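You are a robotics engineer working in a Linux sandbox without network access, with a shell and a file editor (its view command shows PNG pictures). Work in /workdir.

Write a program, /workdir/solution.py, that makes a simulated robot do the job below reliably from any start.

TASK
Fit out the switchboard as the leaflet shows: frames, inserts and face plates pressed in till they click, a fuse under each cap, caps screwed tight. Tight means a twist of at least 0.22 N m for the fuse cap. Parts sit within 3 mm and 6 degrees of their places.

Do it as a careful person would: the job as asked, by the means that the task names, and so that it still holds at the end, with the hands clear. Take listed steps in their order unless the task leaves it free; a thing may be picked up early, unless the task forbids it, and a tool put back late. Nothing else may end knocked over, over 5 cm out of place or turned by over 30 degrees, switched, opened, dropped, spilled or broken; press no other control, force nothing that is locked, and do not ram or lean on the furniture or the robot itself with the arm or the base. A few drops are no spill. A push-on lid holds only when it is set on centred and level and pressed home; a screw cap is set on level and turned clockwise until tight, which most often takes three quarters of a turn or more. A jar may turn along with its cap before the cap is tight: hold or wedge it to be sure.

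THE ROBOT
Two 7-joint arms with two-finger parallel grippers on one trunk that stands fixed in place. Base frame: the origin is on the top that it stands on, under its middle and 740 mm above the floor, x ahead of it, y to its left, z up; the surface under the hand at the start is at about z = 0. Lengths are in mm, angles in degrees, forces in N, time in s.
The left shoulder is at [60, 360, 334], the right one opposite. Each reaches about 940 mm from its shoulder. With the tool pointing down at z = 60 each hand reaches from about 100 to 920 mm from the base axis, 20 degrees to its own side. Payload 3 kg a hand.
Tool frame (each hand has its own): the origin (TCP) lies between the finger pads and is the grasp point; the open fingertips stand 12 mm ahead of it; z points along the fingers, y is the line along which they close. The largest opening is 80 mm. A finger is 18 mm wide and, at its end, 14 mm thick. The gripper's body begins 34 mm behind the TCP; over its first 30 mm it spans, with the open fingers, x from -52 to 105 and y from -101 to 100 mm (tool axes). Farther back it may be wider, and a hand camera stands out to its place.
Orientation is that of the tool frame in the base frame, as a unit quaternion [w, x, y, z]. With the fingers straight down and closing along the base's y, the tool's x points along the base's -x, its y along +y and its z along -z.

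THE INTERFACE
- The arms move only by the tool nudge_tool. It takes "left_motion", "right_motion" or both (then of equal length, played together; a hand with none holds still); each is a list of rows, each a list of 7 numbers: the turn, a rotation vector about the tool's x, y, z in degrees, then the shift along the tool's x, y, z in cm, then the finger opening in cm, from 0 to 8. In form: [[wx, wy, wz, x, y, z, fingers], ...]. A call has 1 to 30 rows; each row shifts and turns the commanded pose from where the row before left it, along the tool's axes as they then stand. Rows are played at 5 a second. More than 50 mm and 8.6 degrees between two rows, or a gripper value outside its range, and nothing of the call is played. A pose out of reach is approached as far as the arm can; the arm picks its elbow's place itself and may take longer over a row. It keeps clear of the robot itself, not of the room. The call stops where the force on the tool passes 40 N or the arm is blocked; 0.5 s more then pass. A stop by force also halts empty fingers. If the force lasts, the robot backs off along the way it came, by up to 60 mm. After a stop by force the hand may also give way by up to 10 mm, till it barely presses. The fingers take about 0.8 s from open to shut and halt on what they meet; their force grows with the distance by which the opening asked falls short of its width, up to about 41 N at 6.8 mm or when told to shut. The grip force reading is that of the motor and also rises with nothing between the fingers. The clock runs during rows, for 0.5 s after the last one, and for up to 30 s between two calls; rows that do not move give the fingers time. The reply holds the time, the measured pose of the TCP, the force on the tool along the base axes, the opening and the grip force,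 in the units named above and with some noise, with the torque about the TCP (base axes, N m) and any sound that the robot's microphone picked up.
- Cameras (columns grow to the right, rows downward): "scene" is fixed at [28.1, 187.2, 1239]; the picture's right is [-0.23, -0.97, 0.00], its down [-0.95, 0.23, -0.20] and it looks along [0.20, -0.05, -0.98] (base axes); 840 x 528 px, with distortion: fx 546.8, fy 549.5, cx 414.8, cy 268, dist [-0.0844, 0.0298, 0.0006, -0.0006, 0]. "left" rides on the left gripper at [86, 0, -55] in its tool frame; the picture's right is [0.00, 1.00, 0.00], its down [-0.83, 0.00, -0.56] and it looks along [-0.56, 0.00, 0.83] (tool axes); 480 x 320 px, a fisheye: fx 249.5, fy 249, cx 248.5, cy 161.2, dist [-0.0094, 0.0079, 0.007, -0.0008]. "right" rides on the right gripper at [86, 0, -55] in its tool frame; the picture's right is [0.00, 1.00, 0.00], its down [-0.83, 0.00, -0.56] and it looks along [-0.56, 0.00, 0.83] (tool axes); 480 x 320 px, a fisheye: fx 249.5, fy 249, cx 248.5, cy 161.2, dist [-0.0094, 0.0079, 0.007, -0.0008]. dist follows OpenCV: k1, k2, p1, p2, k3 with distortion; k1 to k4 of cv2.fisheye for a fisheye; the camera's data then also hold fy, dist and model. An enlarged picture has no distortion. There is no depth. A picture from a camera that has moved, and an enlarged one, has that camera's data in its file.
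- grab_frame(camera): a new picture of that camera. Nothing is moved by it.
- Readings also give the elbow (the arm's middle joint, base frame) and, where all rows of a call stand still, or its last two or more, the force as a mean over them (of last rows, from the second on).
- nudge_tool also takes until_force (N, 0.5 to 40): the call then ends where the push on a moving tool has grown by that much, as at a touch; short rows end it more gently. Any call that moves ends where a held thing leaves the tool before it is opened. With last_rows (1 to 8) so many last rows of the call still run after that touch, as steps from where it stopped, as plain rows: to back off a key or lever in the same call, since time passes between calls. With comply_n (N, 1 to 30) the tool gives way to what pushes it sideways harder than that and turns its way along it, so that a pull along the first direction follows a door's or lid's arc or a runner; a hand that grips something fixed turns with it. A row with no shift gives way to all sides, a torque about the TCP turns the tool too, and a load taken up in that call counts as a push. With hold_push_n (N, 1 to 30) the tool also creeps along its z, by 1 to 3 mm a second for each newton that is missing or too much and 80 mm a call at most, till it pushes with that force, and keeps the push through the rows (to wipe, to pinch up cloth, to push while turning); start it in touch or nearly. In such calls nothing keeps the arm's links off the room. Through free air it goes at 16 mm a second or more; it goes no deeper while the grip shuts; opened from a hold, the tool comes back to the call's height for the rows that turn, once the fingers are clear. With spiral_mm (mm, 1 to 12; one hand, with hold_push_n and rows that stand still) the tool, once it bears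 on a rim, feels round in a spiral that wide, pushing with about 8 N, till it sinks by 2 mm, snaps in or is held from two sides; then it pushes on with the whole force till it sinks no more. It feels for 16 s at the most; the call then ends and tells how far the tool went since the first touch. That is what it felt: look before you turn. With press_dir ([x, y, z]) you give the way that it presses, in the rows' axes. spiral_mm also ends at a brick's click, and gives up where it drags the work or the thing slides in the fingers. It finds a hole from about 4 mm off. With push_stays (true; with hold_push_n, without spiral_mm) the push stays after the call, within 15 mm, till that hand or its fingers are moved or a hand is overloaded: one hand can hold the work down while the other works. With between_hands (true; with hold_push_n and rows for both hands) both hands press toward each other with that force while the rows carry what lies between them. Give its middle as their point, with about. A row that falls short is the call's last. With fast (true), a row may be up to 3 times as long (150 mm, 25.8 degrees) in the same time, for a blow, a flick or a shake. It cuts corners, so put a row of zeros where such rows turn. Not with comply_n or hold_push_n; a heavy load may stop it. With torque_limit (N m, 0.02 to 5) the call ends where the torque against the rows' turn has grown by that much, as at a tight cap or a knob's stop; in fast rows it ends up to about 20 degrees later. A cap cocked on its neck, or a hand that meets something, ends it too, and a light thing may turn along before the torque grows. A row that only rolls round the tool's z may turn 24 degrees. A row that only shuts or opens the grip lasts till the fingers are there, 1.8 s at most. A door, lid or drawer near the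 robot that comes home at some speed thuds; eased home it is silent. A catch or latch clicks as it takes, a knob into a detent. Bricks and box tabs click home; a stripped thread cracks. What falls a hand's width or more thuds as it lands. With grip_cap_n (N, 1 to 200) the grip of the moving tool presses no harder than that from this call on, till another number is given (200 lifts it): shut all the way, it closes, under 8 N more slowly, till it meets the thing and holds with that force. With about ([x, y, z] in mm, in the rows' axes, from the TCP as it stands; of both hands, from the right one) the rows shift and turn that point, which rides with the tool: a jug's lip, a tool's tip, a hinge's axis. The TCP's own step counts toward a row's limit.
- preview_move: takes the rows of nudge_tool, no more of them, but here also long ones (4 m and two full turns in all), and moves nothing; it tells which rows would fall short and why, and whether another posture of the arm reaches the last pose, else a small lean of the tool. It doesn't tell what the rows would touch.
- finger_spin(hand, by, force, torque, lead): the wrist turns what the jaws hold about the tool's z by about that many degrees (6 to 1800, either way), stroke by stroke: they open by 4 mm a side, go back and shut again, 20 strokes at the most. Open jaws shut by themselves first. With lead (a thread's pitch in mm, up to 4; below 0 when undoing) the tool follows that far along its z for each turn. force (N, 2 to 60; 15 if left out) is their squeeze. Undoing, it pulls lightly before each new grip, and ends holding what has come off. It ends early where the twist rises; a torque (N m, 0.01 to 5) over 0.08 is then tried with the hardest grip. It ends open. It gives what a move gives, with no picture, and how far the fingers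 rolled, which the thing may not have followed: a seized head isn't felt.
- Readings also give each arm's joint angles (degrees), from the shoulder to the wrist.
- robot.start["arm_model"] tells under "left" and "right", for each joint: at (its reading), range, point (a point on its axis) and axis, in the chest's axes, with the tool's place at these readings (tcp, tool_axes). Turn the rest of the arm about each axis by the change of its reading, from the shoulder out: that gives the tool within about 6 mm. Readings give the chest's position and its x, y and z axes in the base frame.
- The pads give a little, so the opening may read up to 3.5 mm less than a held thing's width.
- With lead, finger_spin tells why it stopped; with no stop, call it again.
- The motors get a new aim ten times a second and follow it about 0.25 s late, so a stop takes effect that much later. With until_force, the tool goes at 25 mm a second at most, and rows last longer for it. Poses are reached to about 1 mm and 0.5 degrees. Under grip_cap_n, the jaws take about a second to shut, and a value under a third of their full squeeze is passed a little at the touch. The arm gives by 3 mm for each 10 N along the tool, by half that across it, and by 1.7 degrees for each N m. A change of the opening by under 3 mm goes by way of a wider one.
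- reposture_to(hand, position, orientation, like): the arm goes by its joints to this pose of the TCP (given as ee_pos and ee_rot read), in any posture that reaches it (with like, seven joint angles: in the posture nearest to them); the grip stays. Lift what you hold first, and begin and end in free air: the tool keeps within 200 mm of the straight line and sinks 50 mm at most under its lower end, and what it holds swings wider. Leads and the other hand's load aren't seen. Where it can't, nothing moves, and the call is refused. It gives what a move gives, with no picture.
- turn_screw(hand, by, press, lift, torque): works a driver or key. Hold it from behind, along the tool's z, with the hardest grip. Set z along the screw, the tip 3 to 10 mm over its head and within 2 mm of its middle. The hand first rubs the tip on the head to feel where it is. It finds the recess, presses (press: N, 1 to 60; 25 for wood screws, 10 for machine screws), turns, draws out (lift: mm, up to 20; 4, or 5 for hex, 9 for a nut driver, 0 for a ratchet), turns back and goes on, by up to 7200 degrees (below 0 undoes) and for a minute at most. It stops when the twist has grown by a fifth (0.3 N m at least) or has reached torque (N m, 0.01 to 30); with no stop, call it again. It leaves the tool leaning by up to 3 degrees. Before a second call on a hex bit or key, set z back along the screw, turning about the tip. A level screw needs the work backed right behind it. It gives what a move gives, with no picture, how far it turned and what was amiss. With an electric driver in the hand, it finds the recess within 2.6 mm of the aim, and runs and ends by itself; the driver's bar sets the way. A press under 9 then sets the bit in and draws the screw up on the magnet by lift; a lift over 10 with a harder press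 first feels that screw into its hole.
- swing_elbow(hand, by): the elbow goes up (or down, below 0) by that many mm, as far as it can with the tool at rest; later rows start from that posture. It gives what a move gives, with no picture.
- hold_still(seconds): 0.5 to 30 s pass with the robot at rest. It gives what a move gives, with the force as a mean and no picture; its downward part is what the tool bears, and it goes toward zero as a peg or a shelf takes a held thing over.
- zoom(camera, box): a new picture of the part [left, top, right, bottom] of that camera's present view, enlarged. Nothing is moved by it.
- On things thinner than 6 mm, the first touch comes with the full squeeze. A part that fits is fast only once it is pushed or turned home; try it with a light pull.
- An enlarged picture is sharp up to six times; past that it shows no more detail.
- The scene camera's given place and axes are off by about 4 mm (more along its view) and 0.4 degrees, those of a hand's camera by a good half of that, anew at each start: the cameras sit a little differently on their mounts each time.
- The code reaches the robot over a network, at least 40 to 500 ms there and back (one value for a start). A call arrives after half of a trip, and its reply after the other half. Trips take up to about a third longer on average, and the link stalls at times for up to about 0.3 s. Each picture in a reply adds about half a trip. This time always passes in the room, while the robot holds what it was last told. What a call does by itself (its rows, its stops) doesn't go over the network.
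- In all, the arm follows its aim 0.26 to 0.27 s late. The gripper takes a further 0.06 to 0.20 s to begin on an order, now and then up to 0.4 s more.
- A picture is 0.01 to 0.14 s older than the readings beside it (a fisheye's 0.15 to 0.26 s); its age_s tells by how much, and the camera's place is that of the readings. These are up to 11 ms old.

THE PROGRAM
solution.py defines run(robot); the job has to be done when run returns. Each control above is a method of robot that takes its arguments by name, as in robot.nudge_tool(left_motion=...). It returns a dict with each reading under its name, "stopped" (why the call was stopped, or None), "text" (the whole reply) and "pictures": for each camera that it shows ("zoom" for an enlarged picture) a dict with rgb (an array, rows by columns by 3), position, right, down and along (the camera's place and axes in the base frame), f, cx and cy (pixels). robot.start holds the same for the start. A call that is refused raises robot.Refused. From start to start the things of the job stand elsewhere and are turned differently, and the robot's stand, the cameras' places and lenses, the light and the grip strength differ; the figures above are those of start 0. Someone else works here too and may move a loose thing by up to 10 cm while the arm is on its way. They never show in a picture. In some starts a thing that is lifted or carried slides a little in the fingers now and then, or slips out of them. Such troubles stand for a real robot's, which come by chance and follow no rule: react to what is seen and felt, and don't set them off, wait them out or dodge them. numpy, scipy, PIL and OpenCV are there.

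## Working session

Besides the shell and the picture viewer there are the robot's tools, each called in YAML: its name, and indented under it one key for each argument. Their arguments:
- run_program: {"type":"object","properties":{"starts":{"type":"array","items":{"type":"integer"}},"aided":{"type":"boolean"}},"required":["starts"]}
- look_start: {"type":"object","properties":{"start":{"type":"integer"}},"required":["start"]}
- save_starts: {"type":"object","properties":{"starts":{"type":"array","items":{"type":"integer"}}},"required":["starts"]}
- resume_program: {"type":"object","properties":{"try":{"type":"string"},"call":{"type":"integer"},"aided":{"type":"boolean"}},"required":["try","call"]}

Start 0 reads:
time_s: 0.0
left_ee_pos: [523.7, 349.6, 320.9]
left_ee_rot: [0.0, 0.0, 1.0, 0.0]
left_contact_force: [0.5, 0.0, 0.4]
left_wrist_torque: [0.02, -0.04, 0.04]
left_grip_width: 80.0
left_finger_force: 0.0
left_joint angles: [1.4, -13.5, -0.1, 135.4, 0.0, 58.1, 1.3]
left_elbow: [66.0, 358.4, 660.3]
right_ee_pos: [647.4, -104.0, 333.7]
right_ee_rot: [0.0, 0.0, 1.0, 0.0]
right_contact_force: [0.4, 1.2, -0.3]
right_wrist_torque: [0.0, -0.01, -0.01]
right_grip_width: 79.9
right_finger_force: 0.1
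right_joint angles: [53.1, 19.0, -33.9, 96.6, 11.3, 67.9, 16.4]
right_elbow: [196.1, -252.6, 607.4]
chest position: [0.0, 0.1, 334.0]
chest axes: [[1.0, -0.0002, 0.0], [0.0002, 1.0, 0.0], [0.0, 0.0, 1.0]]
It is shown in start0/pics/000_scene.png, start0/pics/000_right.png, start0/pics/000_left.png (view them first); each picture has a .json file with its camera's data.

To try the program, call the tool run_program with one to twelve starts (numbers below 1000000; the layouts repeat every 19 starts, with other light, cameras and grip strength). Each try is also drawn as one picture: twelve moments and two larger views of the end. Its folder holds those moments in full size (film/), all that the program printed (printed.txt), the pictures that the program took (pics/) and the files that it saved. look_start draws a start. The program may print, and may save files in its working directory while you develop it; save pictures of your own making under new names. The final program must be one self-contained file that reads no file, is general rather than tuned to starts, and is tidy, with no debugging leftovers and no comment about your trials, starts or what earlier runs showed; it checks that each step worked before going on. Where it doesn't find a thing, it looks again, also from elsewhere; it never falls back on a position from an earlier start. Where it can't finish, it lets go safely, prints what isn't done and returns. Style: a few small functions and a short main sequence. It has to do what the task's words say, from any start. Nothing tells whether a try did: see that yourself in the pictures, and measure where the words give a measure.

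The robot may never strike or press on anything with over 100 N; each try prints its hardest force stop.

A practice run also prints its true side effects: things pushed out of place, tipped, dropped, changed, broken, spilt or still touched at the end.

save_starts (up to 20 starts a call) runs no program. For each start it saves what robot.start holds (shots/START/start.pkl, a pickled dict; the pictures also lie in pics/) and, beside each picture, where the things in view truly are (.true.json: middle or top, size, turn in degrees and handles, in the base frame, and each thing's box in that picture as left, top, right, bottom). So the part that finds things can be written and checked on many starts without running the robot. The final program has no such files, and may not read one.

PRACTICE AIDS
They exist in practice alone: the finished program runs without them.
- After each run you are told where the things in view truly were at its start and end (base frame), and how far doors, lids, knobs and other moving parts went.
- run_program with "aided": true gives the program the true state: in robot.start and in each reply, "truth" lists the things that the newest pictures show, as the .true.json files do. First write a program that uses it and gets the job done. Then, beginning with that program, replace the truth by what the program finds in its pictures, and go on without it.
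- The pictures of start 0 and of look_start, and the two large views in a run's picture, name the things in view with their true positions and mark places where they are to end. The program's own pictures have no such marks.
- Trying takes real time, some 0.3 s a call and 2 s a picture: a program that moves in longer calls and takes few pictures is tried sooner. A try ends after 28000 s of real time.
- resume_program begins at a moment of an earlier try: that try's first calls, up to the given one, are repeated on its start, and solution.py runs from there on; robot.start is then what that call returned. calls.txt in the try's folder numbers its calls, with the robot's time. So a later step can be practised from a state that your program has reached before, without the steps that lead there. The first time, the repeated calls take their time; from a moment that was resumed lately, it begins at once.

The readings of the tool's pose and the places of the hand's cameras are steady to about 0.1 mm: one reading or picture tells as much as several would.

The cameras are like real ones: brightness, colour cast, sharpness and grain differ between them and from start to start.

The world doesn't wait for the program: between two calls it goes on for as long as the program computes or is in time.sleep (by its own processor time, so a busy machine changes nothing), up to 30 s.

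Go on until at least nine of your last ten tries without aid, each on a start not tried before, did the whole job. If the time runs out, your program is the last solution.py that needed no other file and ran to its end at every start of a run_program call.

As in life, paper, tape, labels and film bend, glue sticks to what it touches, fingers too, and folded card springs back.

```bash
cd /workdir; ls -laR . | head -50; cat start0/pics/*.json; nproc; free -g; python3 -c "import cv2, scipy, numpy; print(cv2.__version__, scipy.__version__, numpy.__version__)"; pip list 2>/dev/null
```

```text
.:
total 16
drwxr-xr-x  4 agent agent 4096 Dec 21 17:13 .
drwxr-xr-x 22 root  root  4096 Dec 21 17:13 ..
drwxr-xr-x  2 agent agent 4096 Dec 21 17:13 pics
drwxr-xr-x  3 agent agent 4096 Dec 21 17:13 start0

./pics:
total 8
drwxr-xr-x 2 agent agent 4096 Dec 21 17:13 .
drwxr-xr-x 4 agent agent 4096 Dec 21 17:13 ..

./start0:
total 12
drwxr-xr-x 3 agent agent 4096 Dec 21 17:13 .
drwxr-xr-x 4 agent agent 4096 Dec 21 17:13 ..
drwxr-xr-x 2 agent agent 4096 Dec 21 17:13 pics

./start0/pics:
total 1072
drwxr-xr-x 2 agent agent   4096 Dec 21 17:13 .
drwxr-xr-x 3 agent agent   4096 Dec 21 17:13 ..
-rw-r--r-- 1 agent agent    269 Jan  1  1970 000_left.json
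-rw-r--r-- 1 agent agent 221355 Jan  1  1970 000_left.png
-rw-r--r-- 1 agent agent    265 Jan  1  1970 000_right.json
-rw-r--r-- 1 agent agent 204323 Jan  1  1970 000_right.png
-rw-r--r-- 1 agent agent    274 Jan  1  1970 000_scene.json
-rw-r--r-- 1 agent agent 645261 Jan  1  1970 000_scene.png
{"position": [438.3, 348.8, 375.5], "right": [-0.0001, 1.0, -0.001], "down": [0.8268, 0.0006, 0.5624], "along": [0.5624, -0.0007, -0.8268], "f": 249.5, "cx": 248.5, "cy": 161.2, "fy": 249.0, "dist": [-0.0094, 0.0079, 0.007, -0.0008], "model": "fisheye", "age_s": 0.205}{"position": [561.8, -104.1, 388.9], "right": [-0.0, 1.0, -0.0002], "down": [0.827, 0.0001, 0.5622], "along": [0.5622, -0.0002, -0.827], "f": 249.5, "cx": 248.5, "cy": 161.2, "fy": 249.0, "dist": [-0.0094, 0.0079, 0.007, -0.0008], "model": "fisheye", "age_s": 0.23}{"position": [28.1, 187.2, 1239.0], "right": [-0.2313, -0.9729, 0.0], "down": [-0.9529, 0.2266, -0.2014], "along": [0.196, -0.0466, -0.9795], "f": 546.8, "cx": 414.8, "cy": 268.0, "fy": 549.5, "dist": [-0.0844, 0.0298, 0.0006, -0.0006, 0], "model": "radial", "age_s": 0.031}2
               total        used        free      shared  buff/cache   available
Mem:               3           0           3           0           0           3
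Swap:              0           0           0
4.12.0 1.16.1 2.3.5
```

View /workdir/start0/pics/000_scene.png

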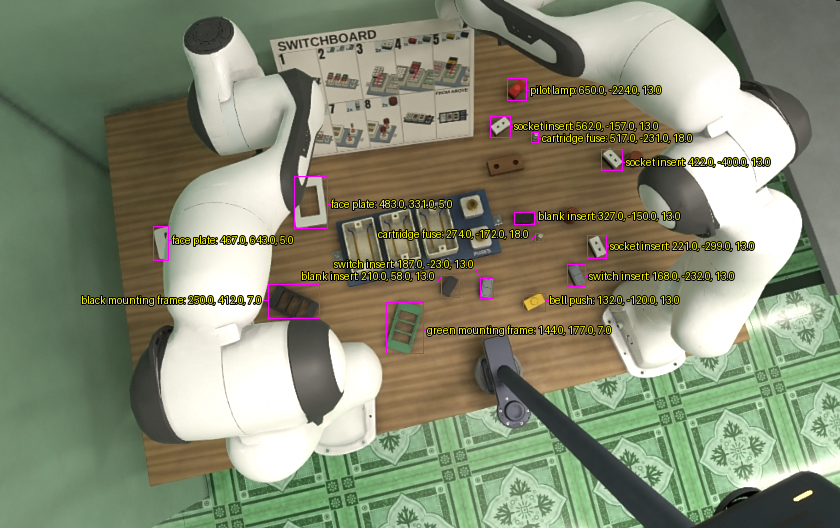

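View /workdir/start0/pics/000_right.png

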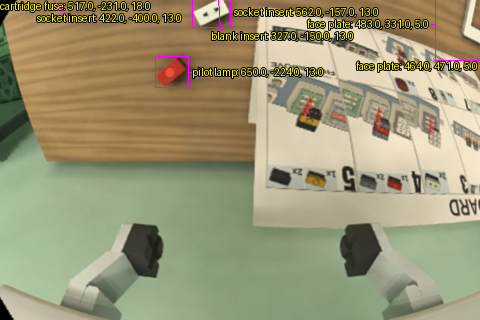

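View /workdir/start0/pics/000_left.png

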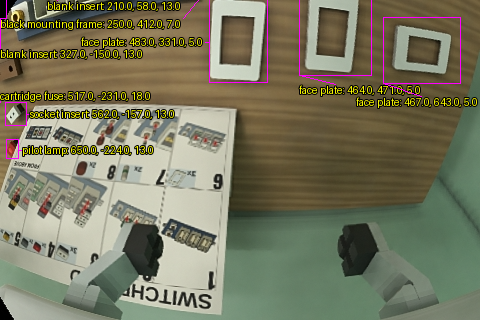

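save_starts:
  starts: [0,1,2,3,4,5,6,7,8,9,10,11,12,13,14,15,16,17,18]

```text
shots/0: start.pkl, pics/000_scene.true.json, pics/000_right.true.json, pics/000_left.true.json
shots/1: start.pkl, pics/000_scene.true.json, pics/000_right.true.json, pics/000_left.true.json
shots/2: start.pkl, pics/000_scene.true.json, pics/000_right.true.json, pics/000_left.true.json
shots/3: start.pkl, pics/000_scene.true.json, pics/000_right.true.json, pics/000_left.true.json
shots/4: start.pkl, pics/000_scene.true.json, pics/000_right.true.json, pics/000_left.true.json
shots/5: start.pkl, pics/000_scene.true.json, pics/000_right.true.json, pics/000_left.true.json
shots/6: start.pkl, pics/000_scene.true.json, pics/000_right.true.json, pics/000_left.true.json
shots/7: start.pkl, pics/000_scene.true.json, pics/000_right.true.json, pics/000_left.true.json
shots/8: start.pkl, pics/000_scene.true.json, pics/000_right.true.json, pics/000_left.true.json
shots/9: start.pkl, pics/000_scene.true.json, pics/000_right.true.json, pics/000_left.true.json
shots/10: start.pkl, pics/000_scene.true.json, pics/000_right.true.json, pics/000_left.true.json
shots/11: start.pkl, pics/000_scene.true.json, pics/000_right.true.json, pics/000_left.true.json
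shots/12: start.pkl, pics/000_scene.true.json, pics/000_right.true.json, pics/000_left.true.json
shots/13: start.pkl, pics/000_scene.true.json, pics/000_right.true.json, pics/000_left.true.json
shots/14: start.pkl, pics/000_scene.true.json, pics/000_right.true.json, pics/000_left.true.json
shots/15: start.pkl, pics/000_scene.true.json, pics/000_right.true.json, pics/000_left.true.json
shots/16: start.pkl, pics/000_scene.true.json, pics/000_right.true.json, pics/000_left.true.json
shots/17: start.pkl, pics/000_scene.true.json, pics/000_right.true.json, pics/000_left.true.json
shots/18: start.pkl, pics/000_scene.true.json, pics/000_right.true.json, pics/000_left.true.json
```

```bash
cd /workdir; ls shots/0/pics; cat shots/0/pics/000_scene.true.json; echo; python3 -c "
import pickle
d=pickle.load(open('shots/0/start.pkl','rb'))
for k,v in d.items():
    if k=='pictures':
        for c,p in v.items(): print(c,{a:(b.shape if hasattr(b,'shape') and a=='rgb' else b) for a,b in p.items()})
    else: print(k,repr(v))
"
```

```text
000_left.json
000_left.png
000_left.true.json
000_right.json
000_right.png
000_right.true.json
000_scene.json
000_scene.png
000_scene.true.json
{"time_s": 0.0, "things": [{"name": "cartridge fuse", "centre": [517.0, -231.0, 18.0], "size": [12.0, 12.0, 36.0], "yaw": 101.0, "tilt": 0, "foot_top_z": [0.0, 36.0], "box": [531, 132, 538, 142]}, {"name": "cartridge fuse", "centre": [274.0, -172.0, 18.0], "size": [12.0, 12.0, 36.0], "yaw": -87.0, "tilt": 0, "foot_top_z": [0.0, 36.0], "box": [535, 233, 543, 241]}, {"name": "black mounting frame", "centre": [250.0, 412.0, 7.0], "size": [56.0, 108.0, 14.0], "yaw": -38.0, "tilt": 0, "foot_top_z": [0.0, 14.0], "box": [268, 284, 319, 318]}, {"name": "socket insert", "centre": [562.0, -157.0, 13.0], "size": [45.0,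 23.0, 25.0], "yaw": 114.0, "tilt": 0, "foot_top_z": [0.0, 25.0], "box": [490, 116, 510, 137]}, {"name": "socket insert", "centre": [221.0, -299.0, 13.0], "size": [45.0, 23.0, 25.0], "yaw": -170.0, "tilt": 0, "foot_top_z": [0.0, 25.0], "box": [587, 235, 606, 258]}, {"name": "socket insert", "centre": [422.0, -400.0, 13.0], "size": [45.0, 23.0, 25.0], "yaw": -153.0, "tilt": 0, "foot_top_z": [0.0, 25.0], "box": [601, 149, 622, 170]}, {"name": "face plate", "centre": [483.0, 331.0, 5.0], "size": [74.0, 120.0, 9.0], "yaw": -94.0, "tilt": 0, "foot_top_z": [0.0, 9.0], "box": [294, 176, 327, 228]}, {"name": "switch insert", "centre": [187.0, -23.0, 13.0], "size": [45.0, 23.0, 25.0], "yaw": 157.0, "tilt": 0, "foot_top_z": [0.0, 25.0], "box": [480, 278, 493, 298]}, {"name": "pilot lamp", "centre": [650.0, -224.0, 13.0], "size": [45.0, 23.0, 25.0], "yaw": 125.0, "tilt": 0, "foot_top_z": [0.0, 25.0], "box": [507, 78, 526, 100]}, {"name": "switch insert", "centre": [168.0, -232.0, 13.0], "size": [45.0, 23.0, 25.0], "yaw": -172.0, "tilt": 0, "foot_top_z": [0.0, 25.0], "box": [567, 264, 585, 286]}, {"name": "face plate", "centre": [464.0, 471.0, 5.0], "size": [74.0, 120.0, 9.0], "yaw": -90.0, "tilt": 0, "foot_top_z": [0.0, 9.0]}, {"name": "green mounting frame", "centre": [144.0, 177.0, 7.0], "size": [56.0, 108.0, 14.0], "yaw": 60.0, "tilt": 0, "foot_top_z": [0.0, 14.0], "box": [386, 302, 423, 353]}, {"name": "blank insert", "centre": [210.0, 58.0, 13.0], "size": [45.0, 23.0, 25.0], "yaw": -42.0, "tilt": 0, "foot_top_z": [0.0, 25.0], "box": [441, 275, 459, 297]}, {"name": "bell push", "centre": [132.0, -120.0, 13.0], "size": [45.0, 23.0, 25.0], "yaw": -77.0, "tilt": 0, "foot_top_z": [0.0, 25.0], "box": [523, 293, 545, 311]}, {"name": "blank insert", "centre": [327.0, -150.0, 13.0], "size":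 [45.0, 23.0, 25.0], "yaw": -104.0, "tilt": 0, "foot_top_z": [0.0, 25.0], "box": [514, 212, 534, 224]}, {"name": "face plate", "centre": [467.0, 643.0, 5.0], "size": [74.0, 120.0, 9.0], "yaw": 5.0, "tilt": 0, "foot_top_z": [0.0, 9.0], "box": [153, 226, 168, 260]}]}
stopped None
text 'time_s: 0.0\nleft_ee_pos: [523.7, 349.6, 320.9]\nleft_ee_rot: [0.0, 0.0, 1.0, 0.0]\nleft_contact_force: [0.5, 0.0, 0.4]\nleft_wrist_torque: [0.02, -0.04, 0.04]\nleft_grip_width: 80.0\nleft_finger_force: 0.0\nleft_joint angles: [1.4, -13.5, -0.1, 135.4, 0.0, 58.1, 1.3]\nleft_elbow: [66.0, 358.4, 660.3]\nright_ee_pos: [647.4, -104.0, 333.7]\nright_ee_rot: [0.0, 0.0, 1.0, 0.0]\nright_contact_force: [0.4, 1.2, -0.3]\nright_wrist_torque: [0.0, -0.01, -0.01]\nright_grip_width: 79.9\nright_finger_force: 0.1\nright_joint angles: [53.1, 19.0, -33.9, 96.6, 11.3, 67.9, 16.4]\nright_elbow: [196.1, -252.6, 607.4]\nchest position: [0.0, 0.1, 334.0]\nchest axes: [[1.0, -0.0002, 0.0], [0.0002, 1.0, 0.0], [0.0, 0.0, 1.0]]'
time_s 0.0
left_ee_pos [523.7, 349.6, 320.9]
left_ee_rot [0.0, 0.0, 1.0, 0.0]
left_contact_force [0.5, 0.0, 0.4]
left_wrist_torque [0.02, -0.04, 0.04]
left_grip_width 80.0
left_finger_force 0.0
left_joint angles [1.4, -13.5, -0.1, 135.4, 0.0, 58.1, 1.3]
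left_elbow [66.0, 358.4, 660.3]
right_ee_pos [647.4, -104.0, 333.7]
right_ee_rot [0.0, 0.0, 1.0, 0.0]
right_contact_force [0.4, 1.2, -0.3]
right_wrist_torque [0.0, -0.01, -0.01]
right_grip_width 79.9
right_finger_force 0.1
right_joint angles [53.1, 19.0, -33.9, 96.6, 11.3, 67.9, 16.4]
right_elbow [196.1, -252.6, 607.4]
chest position [0.0, 0.1, 334.0]
chest axes [[1.0, -0.0002, 0.0], [0.0002, 1.0, 0.0], [0.0, 0.0, 1.0]]
scene {'position': array([  28.1,  187.2, 1239. ]), 'right': array([-0.2313, -0.9729,  0.    ]), 'down': array([-0.9529,  0.2266, -0.2014]), 'along': array([ 0.196 , -0.0466, -0.9795]), 'f': 546.8, 'cx': 414.8, 'cy': 268.0, 'fy': 549.5, 'dist': array([-0.0844,  0.0298,  0.0006, -0.0006,  0.    ]), 'model': 'radial', 'age_s': 0.031, 'rgb': (528, 840, 3)}
right {'position': array([ 561.8, -104.1,  388.9]), 'right': array([-0.e+00,  1.e+00, -2.e-04]), 'down': array([8.270e-01, 1.000e-04, 5.622e-01]), 'along': array([ 5.622e-01, -2.000e-04, -8.270e-01]), 'f': 249.5, 'cx': 248.5, 'cy': 161.2, 'fy': 249.0, 'dist': array([-0.0094,  0.0079,  0.007 , -0.0008]), 'model': 'fisheye', 'age_s': 0.23, 'rgb': (320, 480, 3)}
left {'position': array([438.3, 348.8, 375.5]), 'right': array([-1.e-04,  1.e+00, -1.e-03]), 'down': array([8.268e-01, 6.000e-04, 5.624e-01]), 'along': array([ 5.624e-01, -7.000e-04, -8.268e-01]), 'f': 249.5, 'cx': 248.5, 'cy': 161.2, 'fy': 249.0, 'dist': array([-0.0094,  0.0079,  0.007 , -0.0008]), 'model': 'fisheye', 'age_s': 0.205, 'rgb': (320, 480, 3)}
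arm_model {'left': {'at': [1.39, -13.53, -0.12, 135.4, -0.04, 58.12, 1.28], 'range': [[-164.0, 164.0], [-99.0, 99.0], [-164.0, 164.0], [6.0, 174.0], [-164.0, 164.0], [-33.0, 179.0], [-209.0, 119.0]], 'point': [[60.0, 360.0, 0.0], [60.0, 360.0, 0.0], [-13.9, 361.8, 307.3], [66.3, 360.0, 326.6], [435.9, 351.7, 193.8], [435.9, 351.7, 193.8], [523.8, 349.7, 86.8]], 'axis': [[0.0, 0.0, -1.0], [0.0243, 0.9997, 0.0], [0.2339, -0.0057, -0.9723], [0.0223, 0.9998, -0.0005], [-0.849, 0.0192, 0.5281], [0.0226, 0.9997, 0.0], [0.0, 0.0, 1.0]], 'slides': [False, False, False, False, False, False, False], 'tcp': [523.8, 349.7, -13.2], 'tool_axes': [[-1.0, 0.0003, 0.0], [0.0003, 1.0, 0.0], [0.0, 0.0, -1.0]]}, 'right': {'at': [53.14, 18.99, -33.88, 96.59, 11.34, 67.86, 16.44], 'range': [[-164.0, 164.0], [-99.0, 99.0], [-164.0, 164.0], [6.0, 174.0], [-164.0, 164.0], [-33.0, 179.0], [-209.0, 119.0]], 'point': [[60.0, -360.0, 0.0], [60.0, -360.0, 0.0], [121.7, -277.7, 298.8], [197.3, -253.5, 276.6], [563.2, -128.8, 206.8], [563.2, -128.8, 206.8], [647.6, -103.8, 99.8]], 'axis': [[0.0, 0.0, 1.0], [-0.8001, 0.5998, 0.0], [0.1952, 0.2603, 0.9456], [-0.3481, 0.9197, -0.1814], [0.8885, 0.262, -0.3768], [-0.2825, 0.9593, 0.0008], [-0.0002, 0.0008, -1.0]], 'slides': [False, False, False, False, False, False, False], 'tcp': [647.5, -103.8, -0.2], 'tool_axes': [[-1.0, 0.0005, 0.0002], [0.0005, 1.0, 0.0008], [-0.0002, 0.0008, -1.0]]}}
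```

```bash
cd /workdir; python3 -c "
import cv2, numpy as np
ims=[cv2.imread(f'shots/{i}/pics/000_scene.png') for i in range(19)]
for k in range(0,19,4):
    g=ims[k:k+4]
    while len(g)<4: g.append(np.zeros_like(ims[0]))
    cv2.imwrite(f'pics/m{k}.png',np.vstack([np.hstack(g[:2]),np.hstack(g[2:])]))
"
```

```text
(no output)
```

View /workdir/pics/m0.png

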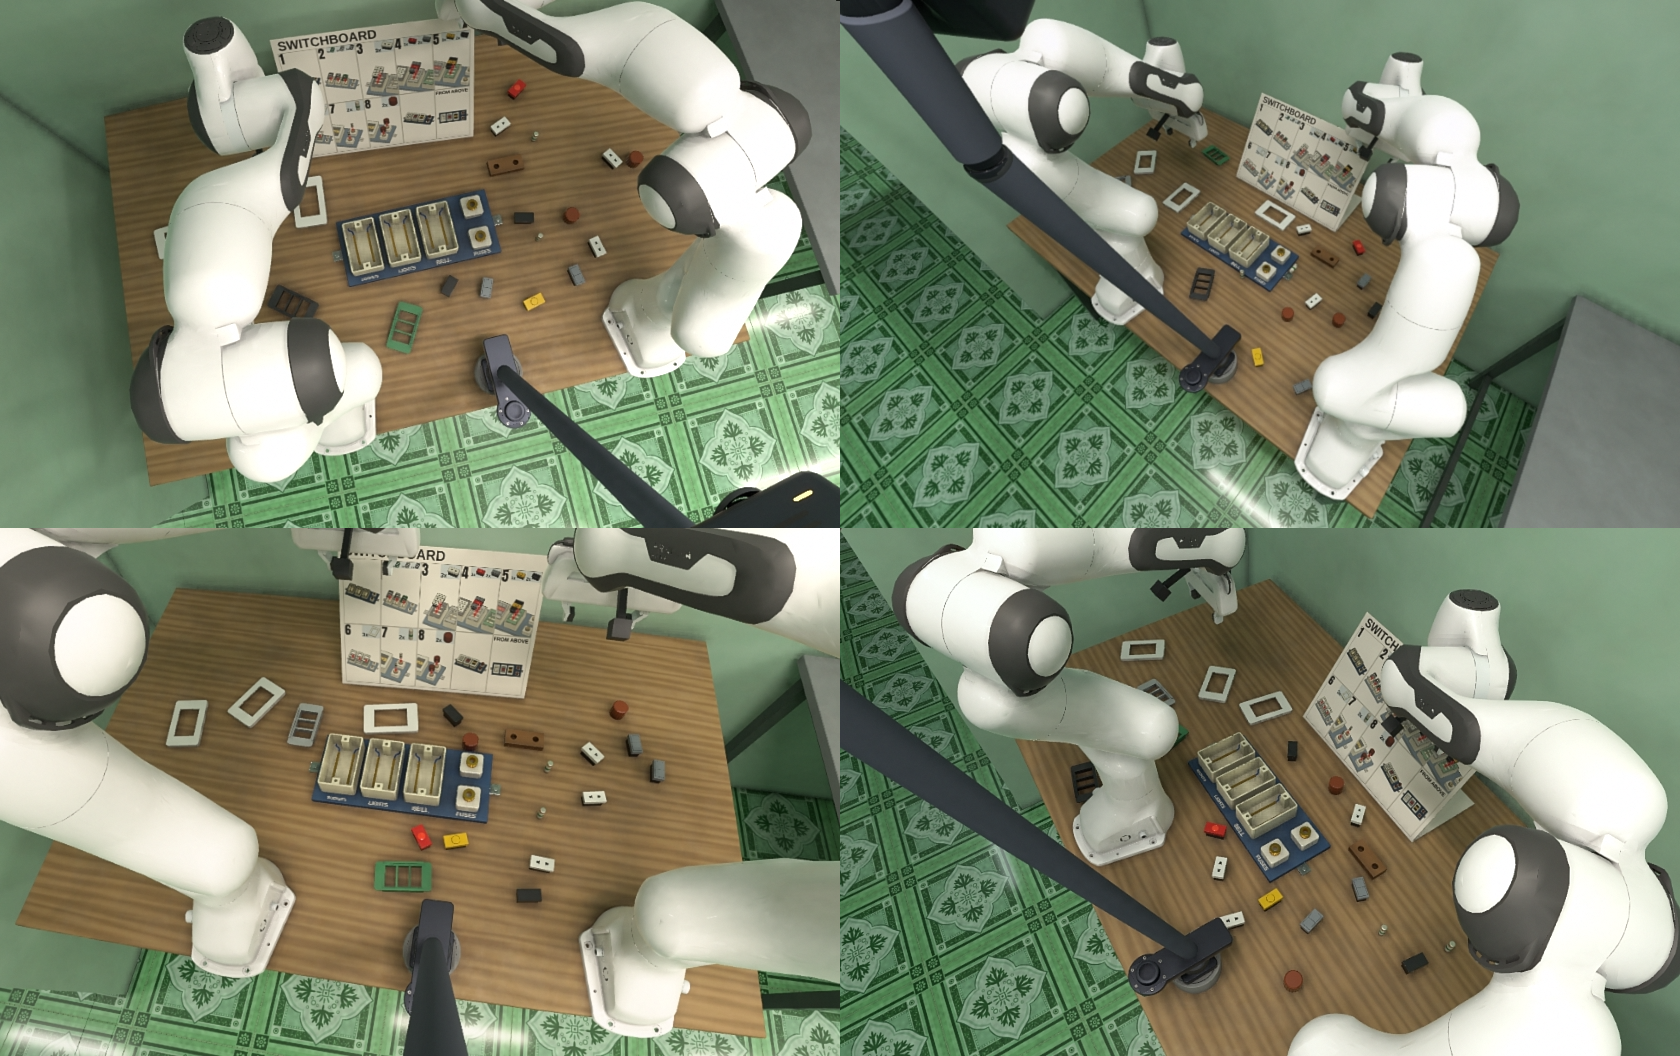

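View /workdir/pics/m4.png

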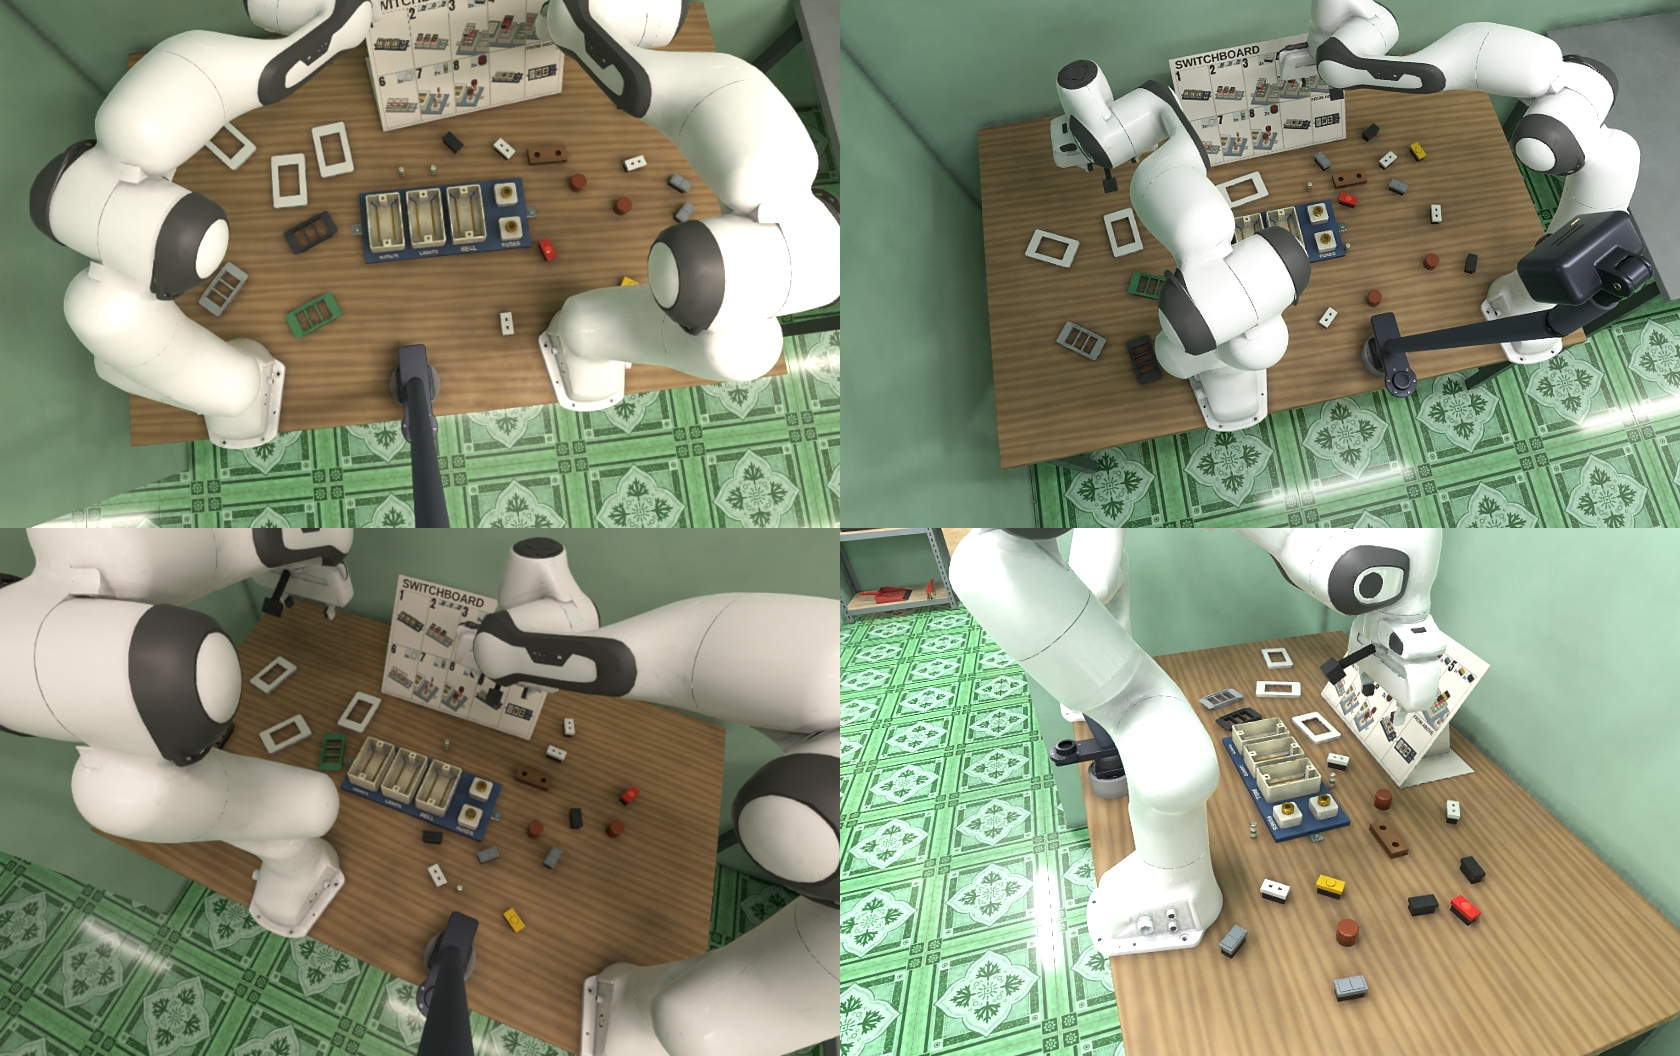

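```bash
cd /workdir; python3 -c "
import json,pickle,collections,numpy as np
allp=collections.defaultdict(list)
for i in range(19):
    d=pickle.load(open(f'shots/{i}/start.pkl','rb'))
    s=d['pictures']['scene']
    print(i,s['position'],s['along'],s['f'],s['rgb'].shape,s['model'],d['left_ee_pos'],d['right_ee_pos'],d['chest position'], d['pictures']['left']['f'],d['pictures']['left']['model'], d['pictures']['left']['rgb'].shape)
    seen=set()
    for c in ['scene','left','right']:
        for t in json.load(open(f'shots/{i}/pics/000_{c}.true.json'))['things']:
            k=(t['name'],tuple(t.get('centre',t.get('top',[]))))
            if k in seen: continue
            seen.add(k); allp[t['name']].append((i,t))
for n,l in allp.items():
    c=np.array([t['centre'] for i,t in l]); print(n,len(l),c.min(0),c.max(0),set(tuple(t['size']) for i,t in l), set(k for i,t in l for k in t))
"
```

```text
0 [  28.1  187.2 1239. ] [ 0.196  -0.0466 -0.9795] 546.8 (528, 840, 3) radial [523.7, 349.6, 320.9] [647.4, -104.0, 333.7] [0.0, 0.1, 334.0] 249.5 fisheye (320, 480, 3)
1 [-214.6 -282.4 1002. ] [ 0.4344  0.3248 -0.8401] 385.3 (528, 840, 3) radial [410.6, 465.0, 257.8] [664.6, -45.4, 276.5] [-0.0, -0.1, 334.1] 249.5 fisheye (320, 480, 3)
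2 [-99.4   8.6 889.9] [ 0.4184  0.0596 -0.9063] 470.9 (528, 840, 3) radial [559.1, 199.2, 339.8] [486.3, -193.6, 350.1] [-0.0, 0.1, 333.9] 249.5 fisheye (320, 480, 3)
3 [ -59.1 -306.  1017.6] [ 0.2928  0.4704 -0.8325] 533.8 (528, 840, 3) radial [344.2, 529.8, 336.8] [540.0, 73.8, 278.6] [0.1, -0.1, 334.1] 249.5 fisheye (320, 480, 3)
4 [   3.4    3.  1233.2] [ 0.1915 -0.0219 -0.9812] 585.8 (528, 840, 3) radial [627.7, 94.7, 303.2] [543.9, -356.9, 334.6] [0.1, 0.1, 333.9] 249.5 fisheye (320, 480, 3)
5 [-285.8  370.  1493.1] [ 0.3611 -0.0748 -0.9295] 650.8 (528, 840, 3) radial [437.4, 509.5, 340.9] [574.4, 28.5, 302.2] [0.1, -0.1, 334.1] 249.5 fisheye (320, 480, 3)
6 [-101.9   24.7  891.5] [ 0.4107  0.1744 -0.8949] 415.9 (528, 840, 3) radial [458.9, 490.6, 346.6] [477.7, 84.4, 269.9] [0.2, -0.1, 333.9] 249.5 fisheye (320, 480, 3)
7 [ -19.2 -968.8  720.1] [ 0.2499  0.7273 -0.6392] 543.8 (528, 840, 3) radial [627.2, 101.3, 317.9] [417.6, -318.9, 295.5] [-0.1, 0.1, 333.9] 249.5 fisheye (320, 480, 3)
8 [-117.9  346.7 1161.3] [ 0.3529 -0.1319 -0.9263] 537.0 (528, 840, 3) radial [344.7, 474.7, 330.4] [559.1, 73.2, 348.8] [0.0, 0.0, 334.0] 249.5 fisheye (320, 480, 3)
9 [ -92.1 -126.  1566. ] [ 0.2024 -0.022  -0.9791] 650.8 (528, 840, 3) radial [647.2, 88.6, 263.1] [367.3, -371.9, 312.8] [-0.0, 0.1, 334.1] 249.5 fisheye (320, 480, 3)
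10 [  36.6  412.5 1218.9] [ 0.2147 -0.1489 -0.9653] 495.1 (528, 840, 3) radial [361.6, 445.4, 291.7] [559.8, 24.0, 336.8] [0.1, 0.1, 334.0] 249.5 fisheye (320, 480, 3)
11 [-98.7  19.4 892.5] [ 0.4398  0.1387 -0.8873] 424.6 (528, 840, 3) radial [427.3, 515.6, 303.7] [569.6, 84.9, 305.8] [0.1, -0.1, 334.1] 249.5 fisheye (320, 480, 3)
12 [  -3.8  -20.7 1190.6] [ 0.2409  0.0749 -0.9676] 531.8 (528, 840, 3) radial [526.8, 437.5, 295.4] [567.1, -24.5, 286.5] [-0.1, -0.1, 334.0] 249.5 fisheye (320, 480, 3)
13 [ -35.7 -819.5  810.2] [ 0.4269  0.5603 -0.7098] 452.0 (528, 840, 3) radial [565.5, 164.9, 342.6] [472.3, -304.8, 347.0] [0.1, 0.1, 334.0] 249.5 fisheye (320, 480, 3)
14 [ -20.5  292.3 1197.4] [ 0.2039 -0.0627 -0.977 ] 415.8 (528, 840, 3) radial [419.6, 524.2, 351.3] [484.2, 30.4, 320.3] [-0.1, 0.1, 333.9] 249.5 fisheye (320, 480, 3)
15 [  69.7  113.6 1214.4] [ 0.1307 -0.0535 -0.99  ] 513.6 (528, 840, 3) radial [512.0, 392.8, 355.8] [617.9, -127.5, 277.8] [0.0, -0.0, 334.2] 249.5 fisheye (320, 480, 3)
16 [   3.8 -617.  1528.4] [ 0.1447  0.2027 -0.9685] 543.3 (528, 840, 3) radial [553.9, -24.6, 305.8] [357.4, -432.4, 360.2] [0.1, -0.0, 334.0] 249.5 fisheye (320, 480, 3)
17 [ -251.3 -1068.2  1098.3] [ 0.3822  0.5849 -0.7154] 650.8 (528, 840, 3) radial [532.7, -0.8, 340.7] [481.7, -468.3, 297.5] [0.0, -0.2, 334.1] 249.5 fisheye (320, 480, 3)
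18 [-103.2   24.6  890.5] [ 0.3956  0.1711 -0.9023] 441.9 (528, 840, 3) radial [456.1, 496.7, 316.7] [480.1, 69.6, 265.4] [0.0, -0.1, 334.0] 249.5 fisheye (320, 480, 3)
cartridge fuse 37 [  78. -499.    6.] [578. 250.  18.] {(12.0, 12.0, 36.0)} {'centre', 'yaw', 'foot_top_z', 'box', 'tilt', 'name', 'size'}
black mounting frame 18 [-17.  78.   7.] [426. 752.   7.] {(56.0, 108.0, 14.0)} {'centre', 'yaw', 'foot_top_z', 'box', 'tilt', 'name', 'size'}
socket insert 56 [ 102. -753.   13.] [643. 232.  13.] {(45.0, 23.0, 25.0)} {'centre', 'yaw', 'foot_top_z', 'box', 'tilt', 'name', 'size'}
face plate 43 [290. -96.   5.] [666. 848.   5.] {(74.0, 120.0, 9.0)} {'centre', 'yaw', 'foot_top_z', 'box', 'tilt', 'name', 'size'}
switch insert 38 [  73. -649.   13.] [624. 142.  13.] {(45.0, 23.0, 25.0)} {'centre', 'yaw', 'foot_top_z', 'box', 'tilt', 'name', 'size'}
pilot lamp 19 [ 164. -548.   13.] [650. 266.  13.] {(45.0, 23.0, 25.0)} {'centre', 'yaw', 'foot_top_z', 'box', 'tilt', 'name', 'size'}
green mounting frame 19 [  82. -146.    7.] [619. 680.   7.] {(56.0, 108.0, 14.0)} {'centre', 'yaw', 'foot_top_z', 'box', 'tilt', 'name', 'size'}
blank insert 37 [  83. -713.   13.] [585. 323.  13.] {(45.0, 23.0, 25.0)} {'centre', 'yaw', 'foot_top_z', 'box', 'tilt', 'name', 'size'}
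bell push 19 [  75. -677.   13.] [604.  97.  13.] {(45.0, 23.0, 25.0)} {'centre', 'yaw', 'foot_top_z', 'box', 'tilt', 'name', 'size'}
grey mounting frame 17 [73.  5.  7.] [437. 779.   7.] {(56.0, 108.0, 14.0)} {'centre', 'yaw', 'foot_top_z', 'box', 'tilt', 'name', 'size'}
fuse cap 1 [228. -65.  15.] [228. -65.  15.] {(34.0, 34.0, 30.0)} {'centre', 'yaw', 'foot_top_z', 'box', 'tilt', 'name', 'size'}
```

View /workdir/pics/m8.png

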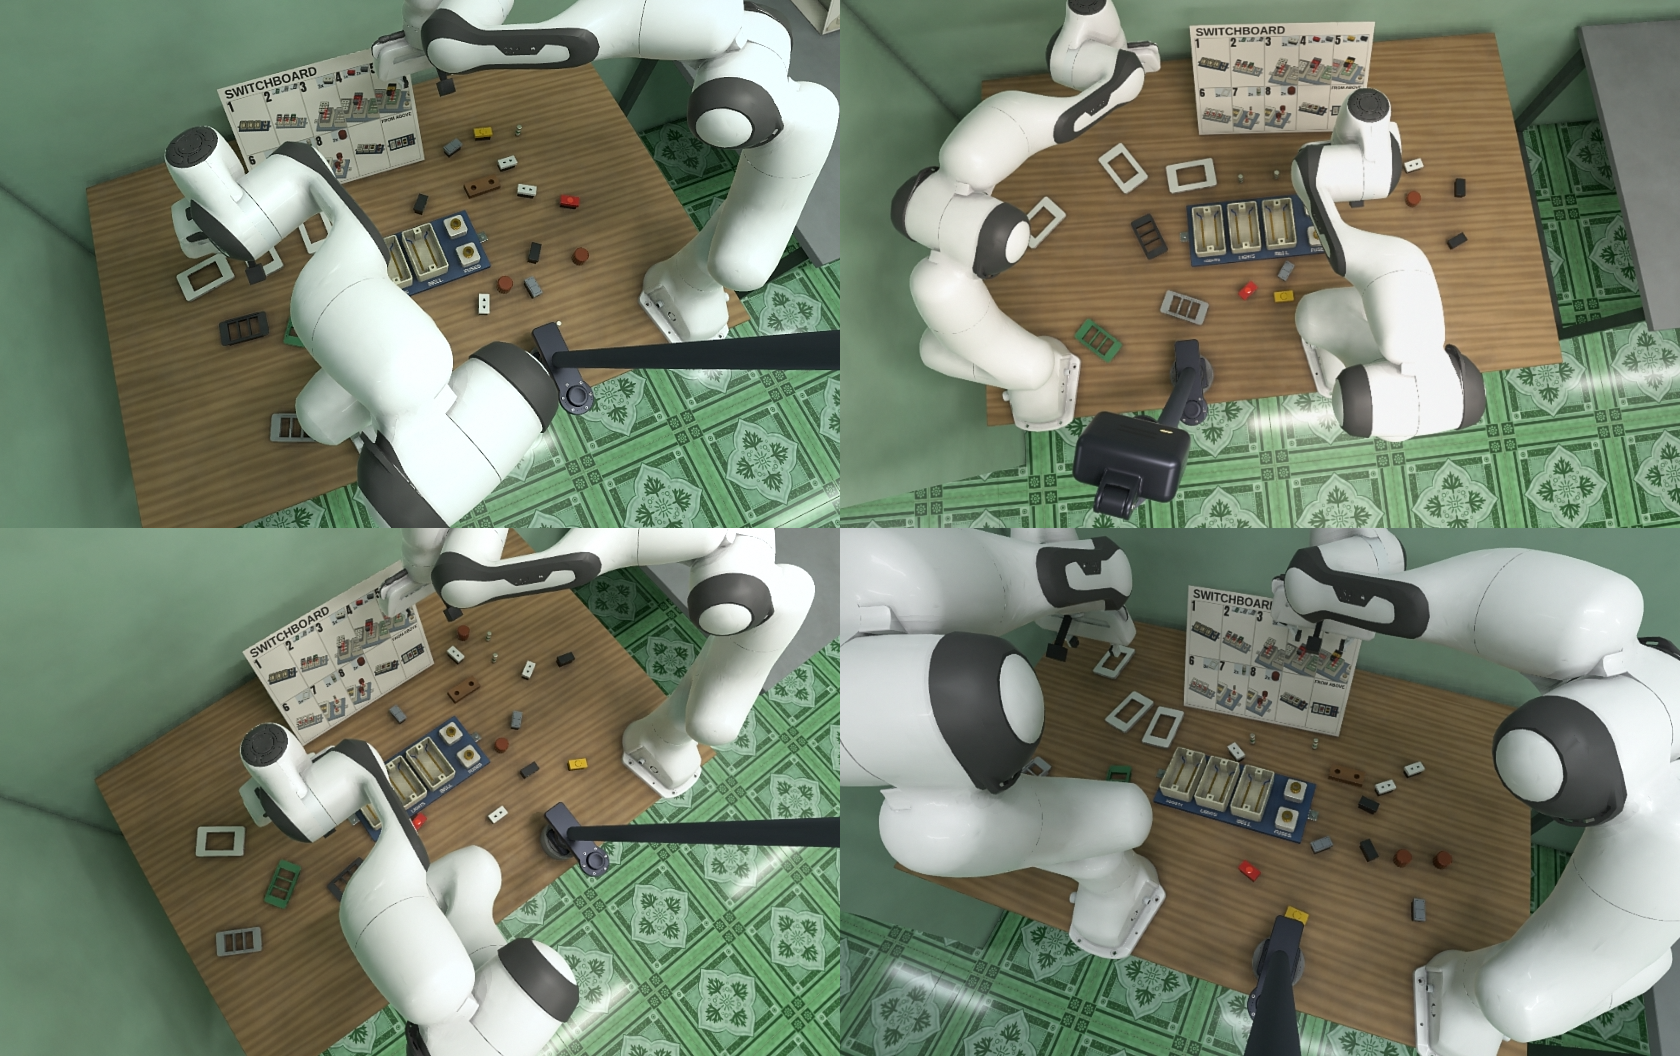

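```bash
cd /workdir; cat > solution.py <<'E'
def run(robot):
    print(robot.start.get('truth'))
    for box in ([335,10,550,175],[338,25,445,100],[420,25,545,110],[338,95,445,165],[430,95,545,172],[300,195,510,305],[310,195,400,285],[430,200,510,300]):
        r=robot.zoom(camera='scene',box=box)
        p=r['pictures']['zoom']
        print({k:(v.shape if k=='rgb' else v) for k,v in p.items()})
        print(r['text'])
        print(r.get('truth'))
E
```

```text
(no output)
```

run_program:
  starts: [2]
  aided: true

```text
start 2: the program ran to its end; ended at 1 s after 8 calls; force stops 0; side effects: none; picture: runs/002_start2/film.png
truly, at the start (base frame, mm): cartridge fuse middle [399.0, -197.0, 18.0], turned -97.0 degrees; cartridge fuse middle [292.0, -184.0, 18.0], turned 59.0 degrees; socket insert middle [341.0, -291.0, 13.0], turned 100.0 degrees; socket insert middle [188.0, -189.0, 13.0], turned 86.0 degrees; socket insert middle [445.0, -290.0, 13.0], turned 45.0 degrees; face plate middle [481.0, 151.0, 5.0], turned 10.0 degrees; grey mounting frame middle [437.0, 334.0, 7.0], turned -92.0 degrees; switch insert middle [423.0, -431.0, 13.0], turned 175.0 degrees; pilot lamp middle [210.0, 46.0, 13.0], turned 33.0 degrees; switch insert middle [481.0, -384.0, 13.0], turned -172.0 degrees; face plate middle [486.0, 463.0, 5.0], turned -118.0 degrees; green mounting frame middle [131.0, 70.0, 7.0], turned -173.0 degrees; blank insert middle [501.0, 15.0, 13.0], turned -135.0 degrees; bell push middle [212.0, -21.0, 13.0], turned 107.0 degrees; blank insert middle [124.0, -167.0, 13.0], turned 98.0 degrees; face plate middle [410.0, 606.0, 5.0], turned -81.0 degrees
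truly, at the end (base frame, mm): cartridge fuse middle [399.0, -197.0, 18.0], turned -97.0 degrees; cartridge fuse middle [292.0, -184.0, 18.0], turned 59.0 degrees; socket insert middle [341.0, -291.0, 13.0], turned 100.0 degrees; socket insert middle [188.0, -189.0, 13.0], turned 86.0 degrees; socket insert middle [445.0, -290.0, 13.0], turned 45.0 degrees; face plate middle [481.0, 151.0, 5.0], turned 10.0 degrees; grey mounting frame middle [437.0, 334.0, 7.0], turned -92.0 degrees; switch insert middle [423.0, -431.0, 13.0], turned 175.0 degrees; pilot lamp middle [210.0, 46.0, 13.0], turned 33.0 degrees; switch insert middle [481.0, -384.0, 13.0], turned -172.0 degrees; face plate middle [486.0, 463.0, 5.0], turned -118.0 degrees; green mounting frame middle [131.0, 70.0, 7.0], turned -173.0 degrees; blank insert middle [501.0, 15.0, 13.0], turned -135.0 degrees; bell push middle [212.0, -21.0, 13.0], turned 107.0 degrees; blank insert middle [124.0, -167.0, 13.0], turned 98.0 degrees; face plate middle [410.0, 606.0, 5.0], turned -81.0 degrees
ay([-99.4,   8.6, 889.9]), 'right': array([ 0.141, -0.99 ,  0.   ]), 'down': array([-0.8972, -0.1278, -0.4226]), 'along': array([ 0.4184,  0.0596, -0.9063]), 'f': 2474.4, 'cx': 128.5, 'cy': 357.6, 'age_s': 0.097, 'rgb': (526, 840, 3)}
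5.25 times; it has an f, cx and cy of its own
[{'name': 'cartridge fuse', 'centre': [399.0, -197.0, 18.0], 'size': [12.0, 12.0, 36.0], 'yaw': -97.0, 'tilt': 0, 'foot_top_z': [0.0, 36.0]}, {'name': 'cartridge fuse', 'centre': [292.0, -184.0, 18.0], 'size': [12.0, 12.0, 36.0], 'yaw': 59.0, 'tilt': 0, 'foot_top_z': [0.0, 36.0]}, {'name': 'socket insert', 'centre': [341.0, -291.0, 13.0], 'size': [45.0, 23.0, 25.0], 'yaw': 100.0, 'tilt': 0, 'foot_top_z': [0.0, 25.0]}, {'name': 'socket insert', 'centre': [188.0, -189.0, 13.0], 'size': [45.0, 23.0, 25.0], 'yaw': 86.0, 'tilt': 0, 'foot_top_z': [0.0, 25.0]}, {'name': 'socket insert', 'centre': [445.0, -290.0, 13.0], 'size': [45.0, 23.0, 25.0], 'yaw': 45.0, 'tilt': 0, 'foot_top_z': [0.0, 25.0]}, {'name': 'face plate', 'centre': [481.0, 151.0, 5.0], 'size': [74.0, 120.0, 9.0], 'yaw': 10.0, 'tilt': 0, 'foot_top_z': [0.0, 9.0]}, {'name': 'grey mounting frame', 'centre': [437.0, 334.0, 7.0], 'size': [56.0, 108.0, 14.0], 'yaw': -92.0, 'tilt': 0, 'foot_top_z': [0.0, 14.0]}, {'name': 'switch insert', 'centre': [423.0, -431.0, 13.0], 'size': [45.0, 23.0, 25.0], 'yaw': 175.0, 'tilt': 0, 'foot_top_z': [0.0, 25.0]}, {'name': 'pilot lamp', 'centre': [210.0, 46.0, 13.0], 'size': [45.0, 23.0, 25.0], 'yaw': 33.0, 'tilt': 0, 'foot_top_z': [0.0, 25.0]}, {'name': 'switch insert', 'centre': [481.0, -384.0, 13.0], 'size': [45.0, 23.0, 25.0], 'yaw': -172.0, 'tilt': 0, 'foot_top_z': [0.0, 25.0]}, {'name': 'face plate', 'centre': [486.0, 463.0, 5.0], 'size': [74.0, 120.0, 9.0], 'yaw': -118.0, 'tilt': 0, 'foot_top_z': [0.0, 9.0]}, {'name': 'green mounting frame', 'centre': [131.0, 70.0, 7.0], 'size': [56.0, 108.0, 14.0], 'yaw': -173.0, 'tilt': 0, 'foot_top_z': [0.0, 14.0]}, {'name': 'blank insert', 'centre': [501.0, 15.0, 13.0], 'size': [45.0, 23.0, 25.0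], 'yaw': -135.0, 'tilt': 0, 'foot_top_z': [0.0, 25.0]}, {'name': 'bell push', 'centre': [212.0, -21.0, 13.0], 'size': [45.0, 23.0, 25.0], 'yaw': 107.0, 'tilt': 0, 'foot_top_z': [0.0, 25.0]}, {'name': 'blank insert', 'centre': [124.0, -167.0, 13.0], 'size': [45.0, 23.0, 25.0], 'yaw': 98.0, 'tilt': 0, 'foot_top_z': [0.0, 25.0]}, {'name': 'face plate', 'centre': [410.0, 606.0, 5.0], 'size': [74.0, 120.0, 9.0], 'yaw': -81.0, 'tilt': 0, 'foot_top_z': [0.0, 9.0]}]
```

```bash
cd /workdir; ls -R runs/002_start2; cat runs/002_start2/calls.txt
```

```text
runs/002_start2:
calls.txt
film
film.png
pics
printed.txt
solution.py

runs/002_start2/film:
00_0s.png
01_0s.png
02_0s.png
03_0s.png
04_0s.png
05_0s.png
06_1s.png
07_1s.png
08_1s.png
09_1s.png
10_1s.png
11_1s.png

runs/002_start2/pics:
000_left.json
000_left.png
000_right.json
000_right.png
000_scene.json
000_scene.png
001_zoom.json
001_zoom.png
002_zoom.json
002_zoom.png
003_zoom.json
003_zoom.png
004_zoom.json
004_zoom.png
005_zoom.json
005_zoom.png
006_zoom.json
006_zoom.png
007_zoom.json
007_zoom.png
008_zoom.json
008_zoom.png
1 0.1 s zoom
2 0.3 s zoom
3 0.4 s zoom
4 0.5 s zoom
5 0.7 s zoom
6 0.8 s zoom
7 1.0 s zoom
8 1.1 s zoom
```

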